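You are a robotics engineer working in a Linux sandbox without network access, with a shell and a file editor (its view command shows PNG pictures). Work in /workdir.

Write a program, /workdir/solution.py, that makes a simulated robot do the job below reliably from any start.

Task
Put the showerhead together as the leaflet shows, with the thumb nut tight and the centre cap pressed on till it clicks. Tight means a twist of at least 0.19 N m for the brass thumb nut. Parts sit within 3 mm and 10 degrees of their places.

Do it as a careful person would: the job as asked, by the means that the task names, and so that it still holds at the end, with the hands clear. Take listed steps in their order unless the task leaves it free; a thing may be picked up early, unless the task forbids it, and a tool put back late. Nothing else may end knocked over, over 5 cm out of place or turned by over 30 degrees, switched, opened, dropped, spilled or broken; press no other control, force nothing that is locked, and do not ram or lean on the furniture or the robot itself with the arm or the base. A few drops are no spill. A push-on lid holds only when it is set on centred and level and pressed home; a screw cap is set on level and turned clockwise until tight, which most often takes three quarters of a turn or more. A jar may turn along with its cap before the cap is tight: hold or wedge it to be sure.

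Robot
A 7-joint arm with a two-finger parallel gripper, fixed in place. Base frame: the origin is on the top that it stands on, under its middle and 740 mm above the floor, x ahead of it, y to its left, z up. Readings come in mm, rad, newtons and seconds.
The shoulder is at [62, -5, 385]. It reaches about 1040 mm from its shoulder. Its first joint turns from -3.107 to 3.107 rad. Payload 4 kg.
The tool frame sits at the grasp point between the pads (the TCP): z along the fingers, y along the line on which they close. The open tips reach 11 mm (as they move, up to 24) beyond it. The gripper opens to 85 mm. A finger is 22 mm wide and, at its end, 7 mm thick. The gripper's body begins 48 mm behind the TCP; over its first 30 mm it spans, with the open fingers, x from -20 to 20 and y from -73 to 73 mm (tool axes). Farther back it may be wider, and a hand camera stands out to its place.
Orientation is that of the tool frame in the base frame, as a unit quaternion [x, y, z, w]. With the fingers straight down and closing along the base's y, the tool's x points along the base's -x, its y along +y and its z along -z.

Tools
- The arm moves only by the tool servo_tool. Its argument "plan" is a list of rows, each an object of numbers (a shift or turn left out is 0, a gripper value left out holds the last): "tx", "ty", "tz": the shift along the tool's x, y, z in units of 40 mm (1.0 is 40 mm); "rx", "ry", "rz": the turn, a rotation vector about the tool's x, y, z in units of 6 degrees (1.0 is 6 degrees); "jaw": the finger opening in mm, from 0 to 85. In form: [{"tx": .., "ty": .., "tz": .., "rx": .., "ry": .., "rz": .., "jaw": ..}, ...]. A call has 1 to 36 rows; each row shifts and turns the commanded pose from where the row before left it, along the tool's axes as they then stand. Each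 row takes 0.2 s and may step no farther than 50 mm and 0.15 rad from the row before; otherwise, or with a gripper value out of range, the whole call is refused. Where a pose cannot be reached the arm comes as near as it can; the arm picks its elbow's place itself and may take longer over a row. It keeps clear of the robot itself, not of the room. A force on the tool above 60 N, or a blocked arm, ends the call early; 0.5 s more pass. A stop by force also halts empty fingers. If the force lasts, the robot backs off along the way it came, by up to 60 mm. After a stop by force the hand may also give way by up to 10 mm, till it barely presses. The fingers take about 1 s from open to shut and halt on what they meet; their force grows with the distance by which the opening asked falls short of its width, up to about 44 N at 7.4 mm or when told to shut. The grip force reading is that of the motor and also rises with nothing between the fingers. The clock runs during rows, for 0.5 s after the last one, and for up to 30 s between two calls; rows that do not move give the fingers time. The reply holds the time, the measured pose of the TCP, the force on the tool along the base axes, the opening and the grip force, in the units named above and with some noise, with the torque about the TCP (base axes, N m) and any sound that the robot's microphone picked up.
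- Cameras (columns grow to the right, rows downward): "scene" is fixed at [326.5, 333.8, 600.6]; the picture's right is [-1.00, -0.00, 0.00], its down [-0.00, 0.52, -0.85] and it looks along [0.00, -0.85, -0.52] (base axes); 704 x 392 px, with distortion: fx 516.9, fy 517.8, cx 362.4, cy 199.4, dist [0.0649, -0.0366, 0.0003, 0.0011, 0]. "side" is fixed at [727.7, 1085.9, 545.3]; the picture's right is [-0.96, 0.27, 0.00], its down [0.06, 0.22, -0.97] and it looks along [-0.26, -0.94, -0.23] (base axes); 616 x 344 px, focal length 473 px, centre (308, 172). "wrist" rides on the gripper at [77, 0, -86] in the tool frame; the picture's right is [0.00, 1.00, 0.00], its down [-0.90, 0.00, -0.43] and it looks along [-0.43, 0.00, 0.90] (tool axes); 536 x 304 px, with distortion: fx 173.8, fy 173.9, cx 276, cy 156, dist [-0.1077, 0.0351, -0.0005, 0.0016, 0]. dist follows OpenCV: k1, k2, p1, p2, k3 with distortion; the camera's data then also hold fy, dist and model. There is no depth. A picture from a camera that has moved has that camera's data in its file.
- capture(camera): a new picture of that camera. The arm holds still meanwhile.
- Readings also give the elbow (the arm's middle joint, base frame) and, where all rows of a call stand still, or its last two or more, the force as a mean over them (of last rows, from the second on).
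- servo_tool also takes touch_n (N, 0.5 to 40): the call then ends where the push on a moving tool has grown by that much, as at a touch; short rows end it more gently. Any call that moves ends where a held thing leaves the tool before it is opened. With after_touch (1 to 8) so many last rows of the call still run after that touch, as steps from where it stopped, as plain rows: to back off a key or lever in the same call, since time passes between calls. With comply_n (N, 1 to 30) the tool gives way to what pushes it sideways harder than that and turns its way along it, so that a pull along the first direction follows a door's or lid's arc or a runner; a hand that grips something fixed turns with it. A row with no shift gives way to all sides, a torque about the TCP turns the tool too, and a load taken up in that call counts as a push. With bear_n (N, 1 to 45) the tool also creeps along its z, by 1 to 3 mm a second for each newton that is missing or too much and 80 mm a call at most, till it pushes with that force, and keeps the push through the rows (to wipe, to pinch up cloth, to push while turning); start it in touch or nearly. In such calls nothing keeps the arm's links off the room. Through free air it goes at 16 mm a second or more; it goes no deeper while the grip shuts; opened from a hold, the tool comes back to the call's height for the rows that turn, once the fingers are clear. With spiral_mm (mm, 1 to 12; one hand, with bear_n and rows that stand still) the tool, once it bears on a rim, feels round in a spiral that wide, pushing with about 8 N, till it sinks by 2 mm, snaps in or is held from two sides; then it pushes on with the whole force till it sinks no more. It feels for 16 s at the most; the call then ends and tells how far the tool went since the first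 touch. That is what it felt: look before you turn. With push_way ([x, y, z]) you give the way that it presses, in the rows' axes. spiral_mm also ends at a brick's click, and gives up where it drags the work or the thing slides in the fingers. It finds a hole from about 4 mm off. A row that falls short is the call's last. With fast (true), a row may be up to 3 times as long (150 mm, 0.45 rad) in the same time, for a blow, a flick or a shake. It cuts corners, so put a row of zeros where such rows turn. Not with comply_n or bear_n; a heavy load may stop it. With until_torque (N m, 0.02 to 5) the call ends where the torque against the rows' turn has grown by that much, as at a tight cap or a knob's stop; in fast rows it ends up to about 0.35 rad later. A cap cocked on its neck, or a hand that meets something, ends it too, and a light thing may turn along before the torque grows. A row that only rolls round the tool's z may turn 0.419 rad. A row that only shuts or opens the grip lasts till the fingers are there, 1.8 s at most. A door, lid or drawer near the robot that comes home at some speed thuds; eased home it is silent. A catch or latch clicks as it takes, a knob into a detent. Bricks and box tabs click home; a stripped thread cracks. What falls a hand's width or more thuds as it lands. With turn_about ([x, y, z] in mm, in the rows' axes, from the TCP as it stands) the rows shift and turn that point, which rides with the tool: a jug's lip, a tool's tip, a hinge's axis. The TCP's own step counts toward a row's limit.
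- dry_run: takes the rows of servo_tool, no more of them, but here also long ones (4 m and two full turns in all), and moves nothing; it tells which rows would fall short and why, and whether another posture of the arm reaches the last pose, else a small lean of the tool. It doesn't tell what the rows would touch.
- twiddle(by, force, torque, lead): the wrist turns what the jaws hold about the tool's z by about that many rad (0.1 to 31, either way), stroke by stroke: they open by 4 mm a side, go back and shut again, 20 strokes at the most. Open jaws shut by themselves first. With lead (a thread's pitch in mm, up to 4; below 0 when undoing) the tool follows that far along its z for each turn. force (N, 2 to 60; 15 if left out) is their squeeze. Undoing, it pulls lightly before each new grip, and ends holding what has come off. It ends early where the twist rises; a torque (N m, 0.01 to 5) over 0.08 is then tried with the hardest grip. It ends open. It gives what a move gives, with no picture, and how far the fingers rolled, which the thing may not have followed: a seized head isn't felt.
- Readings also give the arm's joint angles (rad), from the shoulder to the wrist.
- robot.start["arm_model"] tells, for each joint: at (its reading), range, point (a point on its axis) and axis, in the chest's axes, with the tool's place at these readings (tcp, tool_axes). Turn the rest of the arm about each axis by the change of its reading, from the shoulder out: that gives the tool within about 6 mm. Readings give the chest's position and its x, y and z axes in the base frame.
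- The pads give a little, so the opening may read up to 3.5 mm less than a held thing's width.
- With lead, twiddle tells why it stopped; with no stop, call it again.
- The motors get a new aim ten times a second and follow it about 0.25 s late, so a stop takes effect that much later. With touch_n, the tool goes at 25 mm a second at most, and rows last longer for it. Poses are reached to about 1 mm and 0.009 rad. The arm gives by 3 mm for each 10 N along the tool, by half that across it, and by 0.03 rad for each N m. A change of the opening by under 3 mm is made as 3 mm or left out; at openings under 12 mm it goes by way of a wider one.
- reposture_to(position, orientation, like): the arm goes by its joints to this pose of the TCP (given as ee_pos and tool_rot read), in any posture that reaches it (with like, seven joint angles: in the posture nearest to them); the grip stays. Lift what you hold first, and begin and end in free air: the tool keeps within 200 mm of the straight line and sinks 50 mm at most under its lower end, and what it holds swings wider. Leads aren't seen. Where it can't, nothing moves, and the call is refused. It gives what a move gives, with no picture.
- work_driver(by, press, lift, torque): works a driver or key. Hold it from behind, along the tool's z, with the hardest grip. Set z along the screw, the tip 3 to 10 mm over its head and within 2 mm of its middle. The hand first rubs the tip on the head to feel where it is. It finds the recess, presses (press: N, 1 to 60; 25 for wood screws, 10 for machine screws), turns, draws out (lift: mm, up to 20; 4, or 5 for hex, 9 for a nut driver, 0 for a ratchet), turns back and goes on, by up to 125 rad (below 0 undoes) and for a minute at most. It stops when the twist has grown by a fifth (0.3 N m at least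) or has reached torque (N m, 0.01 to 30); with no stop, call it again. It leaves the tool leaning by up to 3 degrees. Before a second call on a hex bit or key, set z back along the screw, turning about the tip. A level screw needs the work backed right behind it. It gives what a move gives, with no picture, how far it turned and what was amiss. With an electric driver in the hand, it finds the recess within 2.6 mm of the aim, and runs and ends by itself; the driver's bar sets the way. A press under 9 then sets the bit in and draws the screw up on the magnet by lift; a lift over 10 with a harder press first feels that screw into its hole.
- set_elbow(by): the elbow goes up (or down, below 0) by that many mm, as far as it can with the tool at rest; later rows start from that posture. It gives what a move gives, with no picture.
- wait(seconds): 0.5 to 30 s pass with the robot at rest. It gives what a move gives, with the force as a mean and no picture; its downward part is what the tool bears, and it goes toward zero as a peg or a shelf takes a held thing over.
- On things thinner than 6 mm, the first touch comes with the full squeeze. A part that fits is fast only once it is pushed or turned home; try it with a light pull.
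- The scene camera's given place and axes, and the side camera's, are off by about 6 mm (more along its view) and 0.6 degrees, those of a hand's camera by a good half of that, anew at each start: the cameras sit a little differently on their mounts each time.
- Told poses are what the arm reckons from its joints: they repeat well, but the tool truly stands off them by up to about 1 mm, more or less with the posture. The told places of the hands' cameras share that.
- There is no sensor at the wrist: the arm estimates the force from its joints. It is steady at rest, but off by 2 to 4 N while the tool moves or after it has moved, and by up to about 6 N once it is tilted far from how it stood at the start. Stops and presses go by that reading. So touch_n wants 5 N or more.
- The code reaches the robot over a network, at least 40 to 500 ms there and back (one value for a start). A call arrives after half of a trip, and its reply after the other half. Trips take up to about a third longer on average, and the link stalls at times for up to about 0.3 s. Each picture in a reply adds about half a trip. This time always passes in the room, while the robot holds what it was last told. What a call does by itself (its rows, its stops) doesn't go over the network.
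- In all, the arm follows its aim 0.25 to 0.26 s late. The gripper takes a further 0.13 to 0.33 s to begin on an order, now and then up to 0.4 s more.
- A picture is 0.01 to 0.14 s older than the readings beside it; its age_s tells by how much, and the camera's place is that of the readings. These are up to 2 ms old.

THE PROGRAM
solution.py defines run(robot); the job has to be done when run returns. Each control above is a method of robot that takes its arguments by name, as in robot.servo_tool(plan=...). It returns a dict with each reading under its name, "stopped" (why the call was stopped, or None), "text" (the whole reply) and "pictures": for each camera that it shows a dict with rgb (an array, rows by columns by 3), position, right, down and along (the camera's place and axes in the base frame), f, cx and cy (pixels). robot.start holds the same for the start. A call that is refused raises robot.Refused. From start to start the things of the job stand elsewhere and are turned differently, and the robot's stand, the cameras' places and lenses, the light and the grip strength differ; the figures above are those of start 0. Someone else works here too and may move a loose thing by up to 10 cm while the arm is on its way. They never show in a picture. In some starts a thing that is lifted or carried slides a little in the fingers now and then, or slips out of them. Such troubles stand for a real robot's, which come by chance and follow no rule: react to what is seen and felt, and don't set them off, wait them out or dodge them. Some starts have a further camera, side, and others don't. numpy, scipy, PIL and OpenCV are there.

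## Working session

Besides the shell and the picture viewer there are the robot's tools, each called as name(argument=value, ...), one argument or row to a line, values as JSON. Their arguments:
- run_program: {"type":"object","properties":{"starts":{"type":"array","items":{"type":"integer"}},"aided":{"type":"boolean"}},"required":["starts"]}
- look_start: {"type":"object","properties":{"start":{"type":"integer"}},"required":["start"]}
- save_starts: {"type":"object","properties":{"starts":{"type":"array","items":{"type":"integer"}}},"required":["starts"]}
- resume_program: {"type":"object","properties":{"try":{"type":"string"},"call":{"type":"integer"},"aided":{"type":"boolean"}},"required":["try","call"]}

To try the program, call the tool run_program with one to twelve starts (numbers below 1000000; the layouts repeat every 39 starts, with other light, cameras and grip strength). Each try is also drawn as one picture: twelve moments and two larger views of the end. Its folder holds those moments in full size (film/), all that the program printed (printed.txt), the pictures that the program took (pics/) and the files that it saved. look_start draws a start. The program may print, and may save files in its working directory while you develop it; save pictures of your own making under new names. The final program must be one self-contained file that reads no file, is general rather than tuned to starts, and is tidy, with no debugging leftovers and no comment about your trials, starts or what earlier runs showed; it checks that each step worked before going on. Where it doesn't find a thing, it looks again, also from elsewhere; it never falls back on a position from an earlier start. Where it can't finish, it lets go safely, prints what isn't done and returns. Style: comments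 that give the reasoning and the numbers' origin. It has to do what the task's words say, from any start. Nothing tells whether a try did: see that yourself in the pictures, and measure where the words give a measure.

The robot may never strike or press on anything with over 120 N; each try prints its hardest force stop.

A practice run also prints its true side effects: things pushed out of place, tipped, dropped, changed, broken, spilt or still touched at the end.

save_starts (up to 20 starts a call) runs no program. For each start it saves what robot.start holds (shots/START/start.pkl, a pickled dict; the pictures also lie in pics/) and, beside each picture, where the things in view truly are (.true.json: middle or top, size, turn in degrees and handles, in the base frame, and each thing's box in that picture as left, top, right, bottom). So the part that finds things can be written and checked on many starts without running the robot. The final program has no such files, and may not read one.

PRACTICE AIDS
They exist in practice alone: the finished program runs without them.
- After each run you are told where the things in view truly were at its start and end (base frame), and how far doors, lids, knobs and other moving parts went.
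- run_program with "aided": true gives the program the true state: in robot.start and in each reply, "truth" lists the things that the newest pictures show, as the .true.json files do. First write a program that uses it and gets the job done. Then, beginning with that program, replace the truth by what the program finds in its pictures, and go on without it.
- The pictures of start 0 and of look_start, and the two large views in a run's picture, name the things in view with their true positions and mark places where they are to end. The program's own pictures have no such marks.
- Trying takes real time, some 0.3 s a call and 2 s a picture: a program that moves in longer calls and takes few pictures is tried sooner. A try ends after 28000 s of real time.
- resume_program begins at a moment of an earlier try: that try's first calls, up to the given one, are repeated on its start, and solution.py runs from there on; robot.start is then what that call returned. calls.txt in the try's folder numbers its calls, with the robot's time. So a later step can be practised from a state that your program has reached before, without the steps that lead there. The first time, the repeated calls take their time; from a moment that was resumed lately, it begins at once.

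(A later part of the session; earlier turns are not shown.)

```bash
cd /workdir && wc -l src/*.py && cat src/p1_view.py && cat src/p4_arm.py
```

```text
  112 src/p1_view.py
  176 src/p2_find.py
  107 src/p3_fit.py
  198 src/p3b_models.py
  215 src/p4_arm.py
  194 src/p5_plan.py
  550 src/p6_job.py
 1552 total
"""Put the showerhead together in the leaflet's order: limiter, seal, rotor, chamber, mat, plate, thumb nut, cap.

The body is found first, and the wrist camera is calibrated on its cradle. Each part is then spotted by its colour,
measured from close above by fitting its outline, gripped, and threaded down the post by touch. The finger tips feel
how high it stands before the next one is fetched. A part that has been moved or has fallen is looked for anew and,
if need be, set right. Lengths are in mm, angles in rad and forces in N; places are in the base frame, table at z = 0.
"""
import math
from collections import defaultdict, namedtuple
from contextlib import suppress

import cv2
import numpy as np
from scipy.optimize import least_squares
from scipy.spatial.transform import Rotation

UP = np.array([0.0, 0.0, 1.0])
rad = math.radians


class Trouble(Exception):
    """A step that cannot be done."""


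class Miss(Trouble):
    """An attempt that failed and may be made again."""


def heading(angle):
    return np.array([math.cos(angle), math.sin(angle), 0.0])


def turn(vector):
    return Rotation.from_rotvec(vector).as_matrix()


def wrap(angle, period=2 * math.pi):
    return (angle + period / 2) % period - period / 2


def at_height(point, z):
    return np.array([point[0], point[1], z], float)


def tip_reach(opening):
    """How far the finger tips stand beyond the TCP: they swing on 57 mm links, 11 mm when open, 24 when shut."""
    return math.sqrt(57.1 ** 2 - (opening / 2 - 5.4) ** 2) - 32.7


def box_corners(xs, ys, zs):
    return np.array([[x, y, z] for x in xs for y in ys for z in zs], float)


# ======== Pictures, and spotting things in them

class View:
    """A picture with its camera; for the wrist camera also the tool's pose and the pixels that the hand hides."""

    def __init__(self, picture):
        self.rgb = np.asarray(picture["rgb"], np.float32)
        self.focal = np.array([picture["f"], picture.get("fy", picture["f"])], float)
        self.centre = np.array([picture["cx"], picture["cy"]], float)
        self.dist = np.array(picture.get("dist", np.zeros(5)), float)
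        self.told_position = np.array(picture["position"], float)
        u, _, vt = np.linalg.svd(np.array([picture["right"], picture["down"], picture["along"]], float).T)
        self.told_axes = u @ vt
        self.remount(np.zeros(6))
        self.free = np.ones(self.rgb.shape[:2], np.float32)
        self.tool, self.pose, self.tint, self.classes = None, None, None, None

    def remount(self, mount):
        """Correct the told camera by a shift (mm) and a turn (rad), both in the camera's own axes."""
        self.position = self.told_position + self.told_axes @ mount[:3]
        self.axes = self.told_axes @ turn(mount[3:])

    def project(self, points):
        c = (np.asarray(points, float) - self.position) @ self.axes
        depth = np.maximum(c[..., 2], 1e-3)
        x, y = c[..., 0] / depth, c[..., 1] / depth
        k1, k2, p1, p2, k3 = self.dist
        r2 = x * x + y * y
        # The lens polynomial folds back outside the picture, so it is frozen there.
        q = np.minimum(r2, 4.0 if self.tool else 1.0)
        gain = 1 + q * (k1 + q * (k2 + q * k3))
        x, y = np.clip(x, -5, 5), np.clip(y, -5, 5)
        xd = x * gain + 2 * p1 * x * y + p2 * (q + 2 * x * x)
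        yd = y * gain + p1 * (q + 2 * y * y) + 2 * p2 * x * y
        return np.stack([xd, yd], -1) * self.focal + self.centre

    def mask_hand(self, opening):
        """Mark what pads, links and palm cover, from boxes a little larger than they are."""
        origin, axes = self.tool
        half, tip = opening / 2, tip_reach(opening)
        boxes = [box_corners((-38, 38), (-42, 42), (-90, -62))]
        for side in (-1, 1):
            boxes.append(box_corners((-12, 12), (side * (half - 0.7), side * (half + 9)), (tip - 40, tip + 1)))
            boxes.append(box_corners((-15, 15), (side * (half + 5), side * (half + 18)), (tip - 40, tip - 18)))
            boxes.append(np.vstack([box_corners((-21, 21), (side * (half + 1), side * (half + 32)), (tip - 38,)),
                                    box_corners((-21, 21), (side * 4, side * 75), (-75,))]))
        for box in boxes:
            outline = cv2.convexHull(self.project(origin + box @ axes.T).astype(np.float32))
            cv2.fillConvexPoly(self.free, np.round(outline).astype(np.int32), 0.0)

    @staticmethod
    def sample(image, pixels):
        pixels = np.asarray(pixels, np.float32)
        grid = pixels.reshape(-1, 1, 2) if pixels.ndim == 2 else pixels
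        values = cv2.remap(image, grid[..., 0], grid[..., 1], cv2.INTER_LINEAR, borderValue=0)
        return values.reshape(pixels.shape[:-1] + image.shape[2:])

    def shows(self, pixels):
        return self.sample(self.free, pixels) > 0.99


# ======== Moving the arm

# A hand pose: the TCP, the heading of the camera's side of the hand, and how far the fingers lean towards it.
# The lean turns about the line on which the fingers close, so the pads stay upright and a held part level.
Pose = namedtuple("Pose", "point yaw lean")
SHOULDER = np.array([60.0, 0.0, 385.0])
STILL = [{"tx": 0.0}]
# TCP heights. At HIGH the hand clears everything on the table (the leaflet is 265 mm tall), at LOW the showerhead.
HIGH, LOW = 310.0, 150.0
# The wrist camera's told place and axes (right, down, along) in the tool's frame.
CAMERA = np.array([77.0, 0.0, -86.0])
CAMERA_AXES = np.array([[0.0, 1.0, 0.0], [-0.9024, 0.0, -0.4311], [-0.4311, 0.0, 0.9024]]).T


def tool_axes(yaw, lean):
    return turn(UP * yaw) @ np.diag([1.0, -1.0, -1.0]) @ turn([0.0, lean, 0.0])


def azimuth(point):
    return math.atan2(point[1] - ARM_AXIS[1], point[0] - ARM_AXIS[0])


def raised(pose, by):
    return pose._replace(point=pose.point + by * UP)


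def wrist_of(pose):
    return pose.point - 310 * (math.sin(pose.lean) * heading(pose.yaw) - math.cos(pose.lean) * UP)


def wrist_turn(pose):
    """About what the last joint reads at this pose: 0 with the camera on the far side of the hand."""
    return wrap(pose.yaw - azimuth(wrist_of(pose)))


def reachable(pose):
    """The wrist can be 243 to 735 mm from the shoulder and turn 175 degrees each way; near those ends it is clumsy.
    So it is when stretched straight, as by a hand that leans far outwards."""
    if pose.lean > rad(45) and math.cos(pose.yaw - azimuth(pose.point)) > 0.5:
        return False
    return 275 < np.linalg.norm(wrist_of(pose) - SHOULDER) < 718 and abs(wrist_turn(pose)) < rad(140)


def above(pose, z):
    """The pose at height z. Where the arm is too short for that, it is drawn in towards the shoulder."""
    pose = pose._replace(point=at_height(pose.point, z))
    while z > LOW and np.linalg.norm(wrist_of(pose) - SHOULDER) > 725:
        pose = pose._replace(point=pose.point - 5 * heading(azimuth(pose.point)))
    return pose


class Arm:
    """Moves the hand between poses and keeps track of the commanded pose, the aim, from which all rows count.

    The TCP's readings and the wrist camera's told place differ by a steady shift of about a millimetre, which is more
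    than the play of the parts on the post. That skew is averaged over the pictures and added to the readings."""

    def __init__(self, robot):
        self.robot = robot
        self.mount, self.skew, self.reports, self.tints = np.zeros(6), np.zeros(3), "", defaultdict(list)
        self.read(robot.start)
        self.take_aim()

    def read(self, reply):
        self.reply, self.joints = reply, reply["joint angles"]
        self.point = np.array(reply["ee_pos"], float) + self.skew
        self.axes = Rotation.from_quat(reply["tool_rot"]).as_matrix()
        self.opening, self.squeeze = float(reply["gripper_width"]), float(reply["gripper_force"])
        self.reports += reply["text"]

    def reported(self, *words):
        """Whether a reply since the last grip has told of one of these."""
        return any(word in self.reports for word in words)

    def take_aim(self):
        """After a stop the arm is commanded to be where it stands."""
        yaw = math.atan2(self.axes[0, 1], -self.axes[1, 1])
        self.aim, self.aim_axes = Pose(self.point, yaw, math.asin(self.axes[:, 2] @ heading(yaw))), self.axes

    def shift_aim(self, by):
        self.aim = self.aim._replace(point=self.aim.point + by)

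    def route(self, goal, step):
        """Poses in a straight line to the goal. The yaw goes the way round that keeps the last joint off its ends."""
        start = self.aim
        swing = wrap(azimuth(wrist_of(goal)) - azimuth(wrist_of(start)))
        spin = wrap(goal.yaw - start.yaw)
        if abs(spin - swing) > rad(20):
            spin = wrap(self.joints[6] + spin - swing) - self.joints[6] + swing
        angle = math.hypot(spin, goal.lean - start.lean)
        count = max(1, math.ceil(max(np.linalg.norm(goal.point - start.point) / step, angle / 0.13)))
        return [Pose(start.point + share * (goal.point - start.point), start.yaw + share * spin,
                     start.lean + share * (goal.lean - start.lean)) for share in np.arange(1, count + 1) / count]

    def rows(self, goal, step):
        rows, point, axes = [], self.aim.point, self.aim_axes
        for pose in self.route(goal, step):
            next_axes = tool_axes(pose.yaw, pose.lean)
            shift = axes.T @ (pose.point - point) / 40
            twist = Rotation.from_matrix(axes.T @ next_axes).as_rotvec() / rad(6)
            # A hand that was stopped askew needs more than one row to come straight; a row may turn 0.15 rad.
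            pieces = 1 + int(np.linalg.norm(twist) * rad(6) / 0.145)
            rows += [dict(zip(("tx", "ty", "tz", "rx", "ry", "rz"), (np.r_[shift, twist] / pieces).tolist()))] * pieces
            point, axes = pose.point, next_axes
        return rows

    def servo(self, rows, **options):
        """Run the rows; True if they ran to their end."""
        for first in range(0, len(rows), 36):
            self.read(self.robot.servo_tool(plan=rows[first:first + 36], **options))
            if self.reply["stopped"]:
                self.take_aim()
                return False
        return True

    def go(self, goal, step=40.0, jaw=None, **options):
        rows = self.rows(goal, step)
        if jaw is not None:
            rows[0]["jaw"] = float(jaw)
        if not self.servo(rows, **options):
            return False
        self.aim, self.aim_axes = goal, tool_axes(goal.yaw, goal.lean)
        return True

    def move(self, goal, step=40.0, jaw=None):
        """A move through free air. Where it ends tells where the aim truly is: a small miss is half due to chance, a
        large one means that the aim was lost track of, and the move is made again. Where it cannot be finished, the arm
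        goes back, so as not to be left at the end of a joint."""
        start = self.aim
        for _ in range(3):
            if not self.go(goal, step, jaw):
                raise Miss(f"the arm was stopped ({self.reply['stopped']})")
            askew = Rotation.from_matrix(self.axes.T @ self.aim_axes).magnitude()
            if np.linalg.norm(self.point - goal.point) < 2.5 and askew < 0.02:
                self.shift_aim((self.point - goal.point) / 2)
                return
            self.servo(STILL * 2)
            self.take_aim()
        self.go(start, step)
        self.take_aim()
        raise Miss("the arm does not reach its pose")

    def rise(self, z):
        if self.aim.point[2] < z - 5:
            self.move(above(self.aim, z), step=30)

    def travel(self, goal, z, jaw=None, step=40.0):
        """Up to height z if lower, across to above the goal, and to the goal."""
        self.rise(z)
        if goal.point[2] < z - 5:
            self.move(above(goal, z), step, jaw)
        self.move(goal, step, jaw)

    def sink(self, goal, push=8.0, step=4.0):
        """Down to a pose below the hand (True), or until the push has grown by so many newtons (False)."""
        start = self.aim
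        if self.go(goal, step, touch_n=push):
            return True
        if "touch" in self.reply["stopped"] or "as was asked" in self.reply["stopped"]:
            # A touch leaves the aim on its line, which is known better than the readings of a hand that is held up.
            share = np.clip((start.point[2] - self.point[2]) / (start.point[2] - goal.point[2]), 0, 1)
            self.aim = goal._replace(point=start.point + share * (goal.point - start.point))
            self.aim_axes = tool_axes(goal.yaw, goal.lean)
        return False

    def roll(self, angle, step=0.4, **options):
        """Turn about the tool's axis, clockwise from above."""
        count = max(1, math.ceil(abs(angle) / step - 1e-6))
        if not self.servo([{"rz": angle / count / rad(6)}] * count, **options):
            return False
        self.aim = self.aim._replace(yaw=self.aim.yaw - angle)
        self.aim_axes = self.aim_axes @ turn(UP * angle)
        return True

    def set_jaw(self, opening):
        self.servo([{"jaw": float(opening)}] + STILL * 2)

    def unfold(self):
        """Bent over backwards, or with its upper arm twisted, the arm runs into the ends of its joints. It is then put
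        in the plain posture, with the elbow up, at a height where even a dip of 50 mm clears the leaflet."""
        if self.joints[1] > 0 and 0.9 < abs(self.joints[2]) < 1.4:
            with suppress(self.robot.Refused):
                self.read(self.robot.set_elbow(by=200.0))
            self.take_aim()
        if self.joints[1] < 0 or abs(self.joints[2]) > 1.4:
            self.rise(360.0)
            yaw = azimuth(self.point)
            with suppress(self.robot.Refused):
                self.read(self.robot.reposture_to(
                    position=(ARM_AXIS + 450 * heading(yaw) + 360 * UP).tolist(),
                    orientation=Rotation.from_matrix(tool_axes(yaw, 0.0)).as_quat().tolist(),
                    like=[yaw, 0.4, 0.0, 1.55, 0.0, 1.2, 0.0]))
            self.take_aim()

    def look(self, camera="wrist"):
        return self.view_of(self.robot.capture(camera=camera)["pictures"][camera], camera)

    def view_of(self, picture, camera):
        view, tints = View(picture), self.tints[camera]
        if camera == "wrist":
            axes = view.told_axes @ CAMERA_AXES.T
            view.tool = (view.told_position - axes @ CAMERA, axes)
            view.remount(self.mount)
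            view.mask_hand(self.opening)
            change = (view.tool[0] - self.point) / (len(tints) + 1)
            self.skew, self.point = self.skew + change, self.point + change
            self.shift_aim(change)
            view.pose = self.aim
        # A camera keeps its colour cast, and a close picture may show little of the table.
        tints.append(table_tint(view))
        view.tint = np.median(tints, axis=0) if len(tints) > 2 else tints[-1]
        view.classes = colour_classes(view)
        return view
```

```bash
cd /workdir && cat dev/t61.py dev/t62.py dev/trace.py; grep -n "skew\|CAMERA\|\.tool\b" src/*.py
```

```text
exec(open('/workdir/dev/sh.py').read())
for run in ('065_start152','057_start113'):
    S=shots('/workdir/runs/'+run)
    for s in S[:14]:
        if s['camera']=='wrist': print(s['call'],s['point']-s['point0'],s['mount'][:3])
import pickle,glob,numpy as np,sys
from scipy.spatial.transform import Rotation as Ro
np.set_printoptions(precision=2,suppress=True,linewidth=200)
CA=np.array([[0,1,0],[-0.9024,0,-0.4311],[-0.4311,0,0.9024]]).T
rows=[]
for f in sorted(glob.glob('/workdir/shots/*/start.pkl'),key=lambda f:int(f.split('/')[-2])):
    s=pickle.load(open(f,'rb')); p=s['pictures']['wrist']; R=Ro.from_quat(s['tool_rot']).as_matrix()
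    c=R.T@(np.array(p['position'])-s['ee_pos']); A=R.T@np.array([p['right'],p['down'],p['along']]).T
    rv=np.degrees(Ro.from_matrix(CA.T@A).as_rotvec()); n=int(f.split('/')[-2])
    rows.append([*c,*rv,p['f']])
    if n==152 or abs(c-[77,0,-86]).max()>1.3: print(n,c,rv,p['f'],p['cx'],p['cy'],s['ee_pos'])
r=np.array(rows); print(len(r),r.mean(0),r.std(0),r.min(0),r.max(0),sep='\n')


# ---------------- development tracing
import pickle, traceback, functools
np.set_printoptions(precision=2, suppress=True, linewidth=220)
LOG = open('log.txt', 'w')
DEPTH = [0]
SHOTS = []
CTX = {'part': None, 'stack': [], 'job': None}
def log(*a):
    print(' ' * DEPTH[0] + ' '.join(str(x) for x in a), file=LOG); LOG.flush()
def brief(x):
    if isinstance(x, Part): return x.name
    if isinstance(x, View): return 'view'
    if isinstance(x, Pose): return f'P({x.point},{math.degrees(wrap(x.yaw)):.0f},{math.degrees(x.lean):.0f})'
    if isinstance(x, Fit): return f'Fit({x.values},{x.share:.2f},{x.error:.2f})'
    if isinstance(x, (list, tuple)): return '[' + ','.join(brief(y) for y in x[:6]) + ']'
    if isinstance(x, (float, np.floating)): return f'{x:.2f}'
    if callable(x): return 'fn'
    return str(x)
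def traced(f, name, args=True):
    @functools.wraps(f)
    def g(*a, **k):
        shown = [x for x in a if not isinstance(x, (Job, Arm))]
        if name == 'fit': CTX['part'] = a[1]
        if isinstance(a[0], Job): CTX['job'] = a[0]
        if args: log('>', name, *map(brief, shown), k or '')
        DEPTH[0] += 1; CTX['stack'].append(name)
        try:
            r = f(*a, **k)
        except Exception as e:
            DEPTH[0] -= 1; CTX['stack'].pop(); log('! ', name, repr(e)); raise
        DEPTH[0] -= 1; CTX['stack'].pop()
        if r is not None: log('<', name, brief(r))
        return r
    return g
for n, f in list(vars(Job).items()):
    if callable(f) and n not in ('__init__', 'guesses', 'on_body', 'approach', 'seat_of', 'look_at', 'holding', 'survey', 'look_down', 'travel'):
        setattr(Job, n, traced(f, n, n not in ('spot', 'choose_grip', 'placing_yaw')))
for n in ('fit_part', 'quarter_heading'):
    globals()[n] = traced(globals()[n], n, False)
class Spy:
    def __init__(s, r): s.r = r; s.start = r.start; s.Refused = r.Refused; s.n = 0; s.last = r.start
    def __getattr__(s, name):
        def call(**k):
            l = getattr(s.r, name)(**k); s.n += 1
            if name == 'capture':
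                job, part = CTX['job'], CTX['part']
                t = [x for x in l.get('truth') or [] if part and part.name in x['name']]
                pic = l['pictures'][k['camera']]
                SHOTS.append(dict(call=s.n, camera=k['camera'], part=part and part.name, stack=list(CTX['stack']), truth=l.get('truth'),
                    pic={a: b for a, b in pic.items()}, point=job.arm.point, axes=job.arm.axes, opening=job.arm.opening, mount=job.arm.mount,
                    origin=job.origin, yaw=job.yaw, hold=job.hold and (job.hold.foot, job.hold.foot, job.hold.lean)))
                msg = ''
                if t:
                    t = t[0]; foot = np.array([*t['centre'][:2], t['foot_top_z'][0]])
                    msg = f"truth {foot} yaw {t['yaw']} tilt {t['tilt']}" + (f' inhand {(foot - job.arm.point) @ job.arm.axes - job.hold.foot} skew {job.arm.skew}' if job.hold else '')
                log(f'#{s.n} shot{len(SHOTS) - 1}', k['camera'], msg)
            elif 'ee_pos' in l:
                s.last = l; job = CTX['job']
                extra = [x for x in l['text'].split('\n') if x.split(':')[0] not in ('time', 'ee_pos', 'tool_rot', 'wrist_force', 'wrist_torque', 'gripper_width', 'gripper_force', 'joint angles', 'elbow', "joints allow a turn about the tool's z of", 'chest position', 'chest axes', 'mean force')]
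                o = {a: b for a, b in k.items() if a not in ('plan', 'push_way', 'position', 'orientation', 'like')}; extra = [x.replace('; the commanded pose is now the measured one', '; c=m').replace('the force on the tool changed by as much as was asked', 'touch') for x in extra]
                log(f"#{s.n} t{l['time']:.0f} {name[:5]}{len(k.get('plan', []))}", np.array(l['ee_pos']) + (CTX['job'].arm.skew if CTX['job'] else 0), 'F', np.array(l['wrist_force']), 'Tz', l['wrist_torque'][2], 'w', l['gripper_width'], 'g', l['gripper_force'], f"J3 {l['joint angles'][2]:.2f} J7 {l['joint angles'][6]:.2f} e{l['elbow'][2]:.0f}", o or '', extra or '', f'foot {(np.array(l["ee_pos"]) + job.arm.skew + job.arm.axes @ job.hold.foot)[2]:.1f}' if job and job.hold and 'touch_n' in k else '')
            return l
        return call
_run = run
def run(robot):
    try:
        spy = Spy(robot); _run(spy)
        if CTX['job'].origin is not None:
            job = CTX['job']; job.look_at(job.origin + 60 * UP, LOW, (-20, 3)); log('END', job.origin, job.yaw, job.arm.mount, job.arm.skew)
    except Exception:
        log(traceback.format_exc()); raise
    finally:
        pickle.dump(SHOTS, open('shots.pkl', 'wb'))
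src/p1_view.py:69:        self.tool, self.pose, self.tint, self.classes = None, None, None, None
src/p1_view.py:83:        q = np.minimum(r2, 4.0 if self.tool else 1.0)
src/p1_view.py:92:        origin, axes = self.tool
src/p3b_models.py:156:    """The middle of a part seen from straight above, and the way that its top points: None if it lies askew, and
src/p4_arm.py:13:CAMERA = np.array([77.0, 0.0, -86.0])
src/p4_arm.py:14:CAMERA_AXES = np.array([[0.0, 1.0, 0.0], [-0.9024, 0.0, -0.4311], [-0.4311, 0.0, 0.9024]]).T
src/p4_arm.py:58:    than the play of the parts on the post. That skew is averaged over the pictures and added to the readings."""
src/p4_arm.py:62:        self.mount, self.skew, self.reports, self.tints = np.zeros(6), np.zeros(3), "", defaultdict(list)
src/p4_arm.py:68:        self.point = np.array(reply["ee_pos"], float) + self.skew
src/p4_arm.py:103:            # A hand that was stopped askew needs more than one row to come straight; a row may turn 0.15 rad.
src/p4_arm.py:135:            askew = Rotation.from_matrix(self.axes.T @ self.aim_axes).magnitude()
src/p4_arm.py:136:            if np.linalg.norm(self.point - goal.point) < 2.5 and askew < 0.02:
src/p4_arm.py:203:            axes = view.told_axes @ CAMERA_AXES.T
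src/p4_arm.py:204:            view.tool = (view.told_position - axes @ CAMERA, axes)
src/p4_arm.py:207:            change = (view.tool[0] - self.point) / (len(tints) + 1)
src/p4_arm.py:208:            self.skew, self.point = self.skew + change, self.point + change
src/p5_plan.py:113:            camera = tool_axes(yaw, lean) @ CAMERA
src/p6_job.py:229:            raise Miss(f"the {part.name} sits askew in the fingers")
src/p6_job.py:276:        """Tip a fallen part's top up by a quarter turn. Where there is no room for that, or where the part lies askew,
```

```bash
cd /workdir && cat src/p2_find.py src/p3_fit.py src/p3b_models.py
```

```text
# Sizes in mm, measured in close pictures and by touch.
#   rest: height of the part's foot where it is laid out;  depth: how far above that foot the finger tips end
#   seat: height of its foot in the finished showerhead;  feel: opening at which the tips come down on its top
#   (on the mat they must keep clear of the nozzles, 16 mm from the middle, or they wedge there and lift it)
#   near: so far above its seat it counts as down (the tips may land first);  slack: from so far it may be let go
#   jaw: the opening asked for to grip it; the seal gives way from outside, but holds on to fingers spread inside it
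Part = namedtuple("Part", "name colour radius height rest depth seat feel near slack jaw", defaults=[0.0])
LIMITER = Part("flow limiter", "green", 6.3, 19.0, 0.0, 7.0, 31.0, 0.0, 4.5, 5.5)
SEAL = Part("seal", "black", 29.0, 8.0, 16.0, 2.0, 35.0, 47.0, 6.2, 7.0, 38.0)
ROTOR = Part("rotor", "orange", 21.3, 10.0, 0.0, 1.5, 50.3, 24.0, 1.8, 12.0)
CHAMBER = Part("spray chamber", "white", 28.8, 21.0, 0.0, 4.0, 43.0, 30.0, 1.8, 12.0)
MAT = Part("nozzle mat", "blue", 28.7, 4.0, 20.0, -1.5, 64.0, 13.0, 3.5, 12.0)
PLATE = Part("face plate", "chrome", 28.9, 4.0, 20.0, -1.0, 68.0, 13.0, 2.5, 12.0)
NUT = Part("thumb nut", "brass", 12.2, 10.0, 0.0, 1.5, 72.0, 13.0, 1.8, 6.0)
CAP = Part("centre cap", "white", 11.8, 13.0, 0.0, 1.5, 83.2, 0.0, 2.5, 2.5)
PARTS = (LIMITER, SEAL, ROTOR, CHAMBER, MAT, PLATE, NUT, CAP)
BRIGHT = (LIMITER, ROTOR, MAT)

ARM_AXIS = np.array([60.0, 0.0, 0.0])


def log_colour(rgb):
    """Redness, blueness and lightness as logarithms: a colour cast or a dimmer lamp only adds a constant."""
    logs = np.log(rgb + 4)
    return np.stack([logs[..., 0] - logs[..., 1], logs[..., 2] - logs[..., 1], np.log(rgb.mean(-1) + 4)], -1)


def table_tint(view):
    """Redness and blueness of the table: the warmest of the colours that cover much of the picture."""
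    colour = log_colour(cv2.blur(view.rgb, (5, 5)))[view.free > 0]
    colour = colour[colour[:, 2] > 3.8]
    counts, reds, blues = np.histogram2d(colour[:, 0], colour[:, 1], 60, [(-0.15, 0.45), (-0.65, -0.05)])
    counts = cv2.GaussianBlur(counts, (0, 0), 1.5)
    i, j = np.nonzero((counts == cv2.dilate(counts, np.ones((5, 5)))) & (counts > 0.12 * counts.max()))
    best = np.argmax(reds[i] - blues[j])
    return np.array([reds[i[best]], blues[j[best]]]) + 0.005


def ramp(value, low, high):
    return np.clip((value - low) / (high - low), 0, 1).astype(np.float32)


def colour_classes(view):
    """For each material, how much each pixel looks like it (0 to 1), judged against the table's colour."""
    colour = log_colour(cv2.GaussianBlur(view.rgb, (0, 0), 0.6))
    red, blue = colour[..., 0] - view.tint[0], colour[..., 1] - view.tint[1]
    table = ramp(np.hypot(red, blue), 0.13, 0.07) * view.free
    # The table's own lightness nearby, so that shadows and dark corners of the lens drop out.
    weight = cv2.blur(table, (61, 61)) + 1e-3
    mean = (colour[..., 2] * table).sum() / max(table.sum(), 1.0)
    light = colour[..., 2] - (cv2.blur(colour[..., 2] * table, (61, 61)) + 1e-3 * mean) / weight
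    groove = cv2.morphologyEx(colour[..., 2], cv2.MORPH_BLACKHAT, np.ones((15, 15)))
    neutral = ramp(blue - red, 0.12, 0.22) * ramp(blue - red, 0.7, 0.55)
    classes = {
        "table": table * ramp(light, -0.7, -0.45),
        "green": ramp(red, -0.25, -0.5) * ramp(blue, 0.15, 0.0),
        "orange": ramp(red, 0.14, 0.26),
        "brass": ramp(blue, -0.22, -0.36) * ramp(red, 0.38, 0.28) * ramp(red, -0.15, 0.0),
        "blue": ramp(blue - red, 0.5, 0.7) * ramp(light, -1.0, -0.7),
        "white": neutral * ramp(light, -0.1, 0.1),
        "chrome": ramp(blue - red, -0.4, 0.4) * ramp(blue - red, 0.75, 0.6),
        "dazzling": ramp(view.rgb[..., 0], 225, 245) * ramp(view.rgb[..., 1], 195, 210),
        "black": ramp(light, -0.4, -0.7) * ramp(groove, 0.15, 0.35),
        "slate": ramp(blue - red, 0.1, 0.25) * ramp(light, -0.5, -0.8),
        "oak": ramp(red, 0.05, 0.11) * ramp(red, 0.38, 0.28) * ramp(blue, -0.4, -0.28) * ramp(light, -1.5, -1.2),
    }
    classes["ground"] = np.minimum(classes["table"] + classes["oak"], 1)
    return {name: image * view.free for name, image in classes.items()}


class Plan:
    """A picture laid out on a level plane, as a map with square cells."""

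    def __init__(self, view, middle, half, z, cell):
        steps = np.arange(-half, half + 0.01, cell)
        x, y = np.meshgrid(middle[0] + steps, middle[1] + steps)
        self.points = np.stack([x, y, np.full_like(x, z)], -1)
        self.pixels = view.project(self.points)
        self.view, self.cell = view, cell
        self.seen = view.sample(view.free, self.pixels)

    def of(self, name):
        return self.view.sample(self.view.classes[name], self.pixels)

    def mean(self, image, kernel):
        """Mean over the seen cells under a kernel; it fades where under half of them are seen."""
        kernel = (kernel / kernel.sum()).astype(np.float32)
        total = cv2.filter2D(image, -1, kernel, borderType=cv2.BORDER_CONSTANT)
        return total / np.maximum(cv2.filter2D(self.seen, -1, kernel, borderType=cv2.BORDER_CONSTANT), 0.55)

    def offsets(self, half):
        steps = np.arange(-int(half / self.cell) - 1, int(half / self.cell) + 2) * self.cell
        return np.meshgrid(steps, steps)

    def ring(self, image, inner, outer):
        distance = np.hypot(*self.offsets(outer))
        return self.mean(image, (distance >= inner) & (distance <= outer))

    def closed_ring(self, image, inner, outer, gaps=0):
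        """The mean over a ring's weakest sixth, not counting so many gaps."""
        x, y = self.offsets(outer)
        ring, sixth = (np.hypot(x, y) >= inner) & (np.hypot(x, y) <= outer), np.arctan2(y, x) // rad(60) % 6
        return np.sort([self.mean(image, ring & (sixth == k)) for k in range(6)], axis=0)[gaps]

    def peaks(self, score, least, apart, most=6):
        score, found = score.copy(), []
        while len(found) < most and score.max() >= least:
            index = np.unravel_index(np.argmax(score), score.shape)
            found.append((float(score[index]), self.points[index].copy(), index))
            score[np.linalg.norm(self.points - self.points[index], axis=-1) < apart] = 0
        return found


def likeness(plan, part, dropped):
    """How much each place looks like the part: its colour inside, table or rack around it.

    The surround is what tells a part from its picture on the leaflet, the nut from the post and the cap from the
    chamber. A dropped part may also lie on the cradle, and one of a bright colour anywhere."""
    own, ground, r = plan.of(part.colour), plan.of("ground"), part.radius
    beside = plan.ring(own, r + 4, r + 10)
    if part is SEAL:
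        # The black ring is lost here and there against the rack and its shadows, more so when it has fallen across it.
        inside = plan.closed_ring(own, r - 4, r, gaps=1 + dropped) * ramp(plan.ring(own, 0, r - 10), 0.7, 0.4)
        inside *= (1 - beside) * (1.0 if dropped else ramp(plan.ring(ground, 0, r - 10), 0.3, 0.6))
    elif part is PLATE:
        # Chrome is dark or dazzling by turns, but its rim and hub are always greyer than the wood beside them.
        hub = plan.ring(own, 7, 14)
        inside = ramp(plan.closed_ring(own, r - 4, r) - beside, -0.12, 0.1) * ramp(hub - beside, 0.1, 0.3)
        inside *= ramp(hub - plan.ring(own, 17, 23), 0.0, 0.12) * ramp(hub, 0.5, 0.65)
    else:
        inside = plan.ring(own, 0.3 * r, 0.9 * r) * (1 - beside)
    if part is CHAMBER:
        # What is as large and as bright, but on the rack, is the plate.
        inside *= ramp(plan.ring(plan.of("oak"), 0, r + 10), 0.16, 0.08)
    if part is NUT:
        # Where it mirrors a lamp, the nut loses its colour. Its dark bore then tells it from the cap.
        dazzle = plan.of("dazzling")
        lit = plan.ring(np.maximum(dazzle, own), 6, 10) * ramp(plan.ring(dazzle, 0, 2.5), 0.5, 0.2)
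        inside = np.maximum(inside, lit * ramp(plan.ring(np.maximum(dazzle, own), r + 2, r + 8), 0.5, 0.2))
    if part is MAT and dropped:
        # Nothing else is so blue, and on its edge the mat covers only an eighth of its circle.
        inside = np.cbrt(ramp(inside, 0.04, 1.0))
    around = ramp(plan.ring(np.minimum(ground + dropped * plan.of("slate"), 1), r + 5, r + 14), 0.25, 0.7)
    if dropped and part in BRIGHT:
        around = 0.5 + around / 2
    return inside * around


def spot_part(view, part, middle, half, dropped):
    """Places (score, point) that look like the part, best first. A dropped one lies on the table or across the rack."""
    plans = [Plan(view, middle, half, rest + 0.7 * part.height, 1.5 if half < 300 else 2.5)
             for rest in ({0.0, 0.7 * part.rest} if dropped else {part.rest})]
    scores = np.max([likeness(plan, part, dropped) for plan in plans], axis=0)
    return [(score, point) for score, point, _ in plans[0].peaks(scores, 0.25, 2 * part.radius)]


def spot_body(view, middle, half):
    """Places (score, head's axis, handle's heading) of the body: a slate cradle, a bright head, a brass post."""
    plan = Plan(view, middle, half, 12.0, 5.0)
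    slate, table = plan.of("slate"), plan.of("table")
    x, y = plan.offsets(230)
    # Head and post are judged at their own heights, since a slanting view shifts them far from the cradle.
    disc, post = Plan(view, middle, half, 38.0, 5.0), Plan(view, middle, half, 60.0, 5.0)
    head = ramp(disc.ring(disc.of("slate") + disc.of("table"), 12, 30), 0.5, 0.15)
    head *= 0.4 + 0.6 * ramp(post.ring(post.of("brass"), 0, 25), 0.0, 0.04)
    best, best_yaw = np.zeros_like(slate), np.zeros_like(slate)
    for yaw in np.radians(np.arange(0, 360, 5)):
        along, across = x * math.cos(yaw) + y * math.sin(yaw), np.abs(y * math.cos(yaw) - x * math.sin(yaw))
        flanks = (along > 45) & (along < 185) & (across > 12) & (across < 38)
        outside = np.maximum(np.abs(along - 73) - 117, across - 39)
        score = plan.mean(slate, flanks) * plan.mean(table, (outside > 8) & (outside < 30)) * head
        best_yaw[score > best] = yaw
        best = np.maximum(best, score)
    return [(score, point, float(best_yaw[index])) for score, point, index in plan.peaks(best, 0.15, 100)]


# ======== Measuring things by their outlines

# An outline in a thing's own frame: points, the way along it, the way out of the thing, and a mix of red, green and
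# blue that is higher inside than outside (None: any change of colour will do).
Outline = namedtuple("Outline", "points along outward mix")
LIGHT = np.array([1.0, 1.0, 1.0]) / 3
YELLOW = np.array([0.5, 0.5, -1.0])


def circle(centre, radius, mix, count=48, hole=False):
    angles = (np.arange(count) + 0.5) * 2 * math.pi / count
    out = np.stack([np.cos(angles), np.sin(angles), np.zeros(count)], -1)
    return Outline(np.asarray(centre, float) + radius * out, np.cross(UP, out), -out if hole else out, mix)


def line(start, end, outward, mix, count):
    start, end = np.asarray(start, float), np.asarray(end, float)
    along = (end - start) / np.linalg.norm(end - start)
    return Outline(np.linspace(start, end, count), np.tile(along, (count, 1)), np.tile(outward, (count, 1)), mix)


def only(outline, keep):
    return Outline(outline.points[keep], outline.along[keep], outline.outward[keep], outline.mix)


def flanks(radius, low, high, eye, mix, count):
    """The two lines at which an upright cylinder on the axis is seen edge-on."""
    distance = math.hypot(eye[0], eye[1])
    if distance < 3 * radius:
        return []
    ways = [heading(math.atan2(eye[1], eye[0]) + side * math.acos(radius / distance)) for side in (-1, 1)]
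    return [line(radius * way + low * UP, radius * way + high * UP, way, mix, count) for way in ways]


def find_edges(view, outline, origin, axes, reach):
    """Search across the outline, up to reach pixels each way, for the steepest drop of its colour mix.

    Returns which points have one, the pixel found and the direction across the outline."""
    points = origin + outline.points @ axes.T
    pixels = view.project(points)
    along = view.project(points + 0.2 * outline.along @ axes.T) - pixels
    across = along[:, ::-1] * [1, -1] / (np.linalg.norm(along, axis=1, keepdims=True) + 1e-9)
    out = view.project(points + 0.2 * outline.outward @ axes.T) - pixels
    across *= np.where((across * out).sum(1, keepdims=True) < 0, -1, 1)
    steps = np.arange(-reach - 2, reach + 2.01, 0.25)
    grid = pixels[:, None] + steps[None, :, None] * across[:, None]
    taps = np.arange(-8, 9) * 0.25
    slope = -taps * np.exp(-taps ** 2 / (2 * 0.7 ** 2))
    drop = cv2.filter2D(view.sample(view.rgb, grid), -1, (slope / slope[:8].sum())[None])[:, 8:-8]
    drop = np.sqrt((drop ** 2).mean(-1)) if outline.mix is None else drop @ outline.mix
    peak = np.argmax(drop * (1 - 0.4 * (steps[8:-8] / reach) ** 2), axis=1)
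    rows = np.arange(len(peak))
    # Climb from the weighted peak to the plain one, so that the weighting does not hold the outline back.
    for _ in range(3):
        near = np.clip(peak[:, None] + [-1, 0, 1], 0, drop.shape[1] - 1)
        peak = near[rows, np.argmax(drop[rows[:, None], near], axis=1)]
    inner = np.clip(peak, 1, drop.shape[1] - 2)
    before, top, after = (drop[rows, inner + k] for k in (-1, 0, 1))
    offset = steps[8 + inner] + 0.125 * (before - after) / np.minimum(before - 2 * top + after, -1e-6)
    found = pixels + offset[:, None] * across
    # 3 grey levels is above the grain of the cameras.
    good = (peak == inner) & (top > 3) & (top > 0.25 * np.percentile(top, 75))
    visible = view.shows(pixels - 2 * across) & view.shows(pixels + 2 * across)
    return visible, visible & good & view.shows(found), found, across


Fit = namedtuple("Fit", "values share error")


def fit_outlines(views, outlines_for, place, start, spread, reaches):
    """Move a model until its outlines lie on the edges in the views.

    place(values) gives the model's origin and axes; outlines_for(eye) gives its outlines as seen from there.
    spread says how far each value may stray from its start. Returns the values, the share of the outlines' visible
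    points that lie within 0.7 pixels of an edge, and their typical miss in pixels."""
    start, spread = np.array(start, float), np.array(spread, float)
    values, share, error = start.copy(), 0.0, 9.0
    for reach in reaches:
        origin, axes = place(values)
        matches, visible_count = [], 0
        for view in views:
            parts = []
            for outline in outlines_for((view.position - origin) @ axes):
                if len(outline.points):
                    visible, good, found, across = find_edges(view, outline, origin, axes, reach)
                    visible_count += visible.sum()
                    parts.append((outline.points[good], found[good], across[good]))
            if parts:
                matches.append((view, *map(np.vstack, zip(*parts))))
        count = sum(len(match[1]) for match in matches)
        if count < 8:
            return Fit(values, 0.0, 9.0)

        def misses(scaled):
            origin, axes = place(start + scaled * spread)
            return np.concatenate([((view.project(origin + points @ axes.T) - found) * across).sum(1)
                                   for view, points, found, across in matches] + [0.3 * scaled])

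        solution = least_squares(misses, (values - start) / spread, loss="cauchy", f_scale=max(0.3, reach / 5),
                                 max_nfev=25)
        values = start + solution.x * spread
        place(values)
        miss = np.abs(solution.fun[:count])
        share, error = float((miss < 0.7).sum() / visible_count), float(np.median(miss))
    return Fit(values, share, error)


# The body in its own frame (origin on the table under the post, x along the handle), from a fit to many pictures.
SOCKET = np.array([15.7, 0.0, 39.0])
POST_TOP = 88.0


def in_body(points, stack=42.0):
    """Which points lie in head, post, handle, clamp or cradle, or in the parts stacked on the head to that height."""
    x, y, z = points[..., 0], np.abs(points[..., 1]), points[..., 2]
    r = np.hypot(x, y)
    return (((r < 37) & (z < 38)) | ((r < 28) & (z < stack)) | ((r < 8.2) & (z < 54)) | ((r < 7) & (z < 74))
            | ((r < 4.5) & (z < 90)) | ((x > 20) & (x < 235) & (y < 15) & (z < 38))
            | ((x > 125) & (x < 165) & (y < 23) & (z < 42)) | ((np.abs(x - 73) < 117) & (y < 39.5) & (z < 6)))


def stack_under(part):
    """How high the parts are stacked on the head when it is this part's turn."""
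    return float(np.clip(part.seat, SOCKET[2], NUT.seat))


def behind_body(points, eye):
    rays = points[:, None] + np.linspace(0.02, 0.7, 70)[None, :, None] * (eye - points[:, None])
    return in_body(rays).any(1)


def off_body(points):
    """How far points are, seen from above, from the cradle and from the handle's end that juts out beyond it."""
    x, y = points[..., 0], np.abs(points[..., 1])
    return np.minimum(np.maximum(np.abs(x - 73) - 117.5, y - 39.7), np.maximum(np.abs(x - 200) - 45, y - 15))


def cradle_outlines(eye):
    """The cradle's plate, 235 x 79.4 x 6 mm. Where the eye sees a side of it, the outline is that side's foot."""
    outlines = []
    for start, end, out, count in (((-42, 39.7), (187, 39.7), (0, 1), 50), ((-42, -39.7), (187, -39.7), (0, -1), 50),
                                   ((-44.7, -37), (-44.7, 37), (-1, 0), 20), ((190.4, -37), (190.4, 37), (1, 0), 14)):
        z = 0.0 if (eye[:2] - start) @ out > 0 else 6.1
        outlines.append(line((*start, z), (*end, z), (*out, 0), -LIGHT, count))
    return [only(outline, ~behind_body(outline.points, eye)) for outline in outlines]


def body_outlines(eye):
    """The cradle, its four screws, the limiter's socket and the post."""
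    rounds = [circle((x, y, 9.6), 3.9, LIGHT, 12) for x in (-36, 180) for y in (-30.9, 30.9)]
    rounds.append(circle(SOCKET, 6.6, -LIGHT, 32))
    outlines = [only(outline, ~behind_body(outline.points, eye)) for outline in rounds]
    tip, distance = circle((0, 0, POST_TOP), 3.0, YELLOW, 24), math.hypot(eye[0], eye[1])
    outlines.append(only(tip, (tip.outward[:, :2] @ eye[:2] < -0.3 * distance) & (distance > 30)))
    return outlines + flanks(7.8, 42, 50, eye, YELLOW, 8) + cradle_outlines(eye)


def upright(values):
    return np.array([values[0], values[1], 0.0]), turn(UP * values[2])


# For each colour, the mix that sets it off best from table, rack and cradle.
MIXES = {"green": np.array([-1.0, 1.0, 0.0]), "orange": np.array([1.0, -1.0, 0.0]), "brass": YELLOW,
         "blue": np.array([-1.0, 0.0, 1.0]), "white": np.array([-0.4, 0.0, 1.0]), "black": -LIGHT,
         "chrome": np.array([-0.5, 0.0, 1.0])}
BORES = {LIMITER: 1.75, CHAMBER: 6.4, NUT: 4.0}
HOLLOWS = {CHAMBER: (22.5, 27.2), CAP: (2.0, 8.5)}


def wall(radius, height, eye, mix, hole=False):
    """Where a round wall ends in the picture: at its top rim where the wall is hidden, else at its foot."""
    top, foot = (circle((0, 0, z), radius, mix, int(24 + 2 * radius), hole) for z in (height, 0))
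    faces_eye = ((eye - top.points) * top.outward).sum(1) > 0
    return [only(top, ~faces_eye), only(foot, faces_eye)]


def silhouette(part, eye):
    mix = MIXES[part.colour]
    outlines = wall(part.radius, part.height, eye, mix)
    if part.height > 6:
        outlines += flanks(part.radius, 2, part.height - 2, eye, mix, int(part.height / 3))
    return outlines + (wall(25.0, part.height, eye, mix, hole=True) if part is SEAL else [])


def sharp_outlines(part, eye):
    """The edges that shadows and reflections shift least. The plate mirrors light and dark things alike, and the sides
    of the dull-coloured parts fade into their own shadows, so that only their top rims and bores can be trusted."""
    if part in (SEAL, ROTOR, MAT):
        return silhouette(part, eye)
    if part is PLATE:
        return wall(part.radius, part.height, eye, None)
    outlines = [circle((0, 0, part.height), part.radius, None, int(24 + 2 * part.radius))]
    return outlines + ([circle((0, 0, part.height), BORES[part], LIGHT, 24, hole=True)] if part in BORES else [])


def fit_part(view, part, foot, spread=(5, 5, 0.01)):
    """The middle of a level part's foot: roughly by its colour, unless glare spoils that, then by its sharp edges."""
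    def place(values):
        return values, np.eye(3)

    rough = fit_outlines([view], lambda eye: silhouette(part, eye), place, foot, spread, (5, 3)).values
    return max((fit_outlines([view], lambda eye: sharp_outlines(part, eye), place, start, spread, (2.5, 1.5))
                for start in (rough, foot)), key=lambda fit: fit.share - fit.error)


def lying_outlines(part, eye):
    """A part on its side, seen from above: its flanks, and the upper arcs of its two ends."""
    mix, outlines = MIXES[part.colour], []
    for z, way in ((0.0, -UP), (part.height, UP)):
        end = circle((0, 0, z), part.radius, mix)
        upper = end.outward[:, :2] @ eye[:2] > 0.6 * np.linalg.norm(eye[:2])
        outlines.append(only(end._replace(outward=np.tile(way, (len(upper), 1))), upper))
    return outlines + flanks(part.radius, 1.5, part.height - 1.5, eye, mix, int(part.height / 2))


def fit_lying(view, part, point):
    """Middle (x, y) and heading of the axis of a part on its side; the moments of its colour give the first guess."""
    def place(values):
        axes = turn(UP * values[2]) @ turn([0.0, math.pi / 2, 0.0])
        return at_height(values, part.radius) - part.height / 2 * axes[:, 2], axes

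    plan = Plan(view, point, part.radius + 12, part.radius, 1.0)
    middle, way, stretch = blob_of(plan, plan.of(part.colour))
    start = [*middle[:2], way if part is LIMITER else way + math.pi / 2]
    if part is MAT:
        # Its nozzles blur one flank, but only on its edge is the mat a narrow streak.
        return Fit(start, stretch, 0.0)
    return fit_outlines([view], lambda eye: lying_outlines(part, eye), place, start, [5, 5, 0.3], (4, 3, 2))


def quarter_heading(view, part, foot):
    """Heading (mod 90 degrees) of the mat's four nozzle groups or the plate's four windows, and how clear it is.

    They face the flats of the square hole. Their heading is the phase of the fourth harmonic on a ring."""
    angles = np.radians(np.arange(0, 360, 2.0))
    ways = np.stack([np.cos(angles), np.sin(angles), 0 * angles], -1)
    radii, z = (np.arange(17.0, 25.1), 7.0) if part is MAT else (np.arange(18.0, 23.1), 3.0)
    pixels = view.project(foot + radii[:, None, None] * ways + z * UP)
    values = view.sample(view.rgb, pixels) @ (-LIGHT if part is MAT else -MIXES["chrome"])
    seen = view.shows(pixels).all(0)
    if seen.sum() < 60:
        return 0.0, 0.0
    waves = [f(k * angles[seen]) for k in (4, 1) for f in (np.cos, np.sin)] + [np.ones(seen.sum())]
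    profile = values.mean(0)[seen]
    weights = np.linalg.lstsq(np.array(waves).T, profile, rcond=None)[0]
    rest = profile - np.array(waves[2:]).T @ weights[2:]
    return math.atan2(weights[1], weights[0]) / 4, math.hypot(*weights[:2]) / (math.sqrt(2) * rest.std() + 1e-6)


def upside_down(view, part, foot):
    """Chamber and cap are cups: with the open side up, they are darker inside than on the rim. The mat then shows no
    nozzles. The other parts look the same both ways."""
    if part not in HOLLOWS:
        return part is MAT and quarter_heading(view, part, foot)[1] < 0.6
    inside, rim = (view.sample(view.rgb, view.project(circle(foot + part.height * UP, radius, LIGHT).points)).mean()
                   for radius in HOLLOWS[part])
    return inside < 0.8 * rim


def lie_of(view, part, point, rests):
    """The middle of a part seen from straight above, and the way that its top points: None if it lies askew, and
    either way along its axis if it lies on its side. A level part has its foot at one of the given heights."""
    plan = Plan(view, point, part.radius + 12, 0.0, 1.5)
    on_rack = plan.of("oak").mean() - 0.15
    # Upside down, the mat stands on its nozzles, which are 5 mm long.
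    fit = max((fit_part(view, part, at_height(point, z), (10, 10, 0.01)) for z in {*rests, 5.0 * (part is MAT)}),
              key=lambda fit: fit.share - fit.error + on_rack * (fit.values[2] > 10))
    if part.rest and on_rack > 0 and fit.values[2] < 10:
        return at_height(point, part.height / 2), None
    # Much of the plate's rim may mirror the wood around it.
    if fit.share > (0.45 if part is PLATE else 0.6):
        return fit.values + part.height / 2 * UP, -UP if upside_down(view, part, fit.values) else UP
    fit = fit_lying(view, part, point)
    if fit.share > 0.7:
        return at_height(fit.values, part.radius), heading(fit.values[2])
    return at_height(point, part.height / 2), None


def rail_within(view, point):
    """A point on the strongest line that shows within the seal, such as a rail of the rack, and that line's heading."""
    plan = Plan(view, point, 19, SEAL.rest, 1.0)
    dy, dx = np.gradient(View.sample(view.rgb, plan.pixels).mean(-1))
    slopes = (dx + 1j * dy) ** 2 * (np.linalg.norm((plan.points - point)[..., :2], axis=-1) < 19)
    return at_height(blob_of(plan, np.abs(slopes))[0], 0.0), np.angle(-slopes.sum()) / 2


def novelty(before, after, middle):
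    """A map, and on it how surely something has appeared between two pictures from the same pose. The rise of 15 grey
    levels keeps the grain of dark places down; shadows and shifts by a pixel stay under the threshold."""
    plans = [Plan(view, middle, 290, 25.0, 1.5) for view in (before, after)]
    old, new = (np.log(View.sample(cv2.GaussianBlur(plan.view.rgb, (0, 0), 0.7), plan.pixels) + 15) for plan in plans)
    seen = plans[0].seen * plans[1].seen > 0.99
    new -= np.median((new - old)[seen], axis=0)
    change = np.maximum(new - cv2.dilate(old, np.ones((3, 3))), cv2.erode(old, np.ones((3, 3))) - new).max(-1)
    return plans[1], ramp(change, 0.12, 0.24) * seen


def blob_of(plan, image):
    """Middle of a blob on a map, heading of its long axis, and how much longer than wide it is (0 to 1)."""
    blob = cv2.moments(np.float32(image) + 1e-9)
    middle = plan.points[0, 0] + plan.cell * np.array([blob["m10"], blob["m01"], 0.0]) / blob["m00"]
    stretch = complex(blob["mu20"] - blob["mu02"], 2 * blob["mu11"]) / (blob["mu20"] + blob["mu02"])
    return middle, math.atan2(stretch.imag, stretch.real) / 2, abs(stretch)
```

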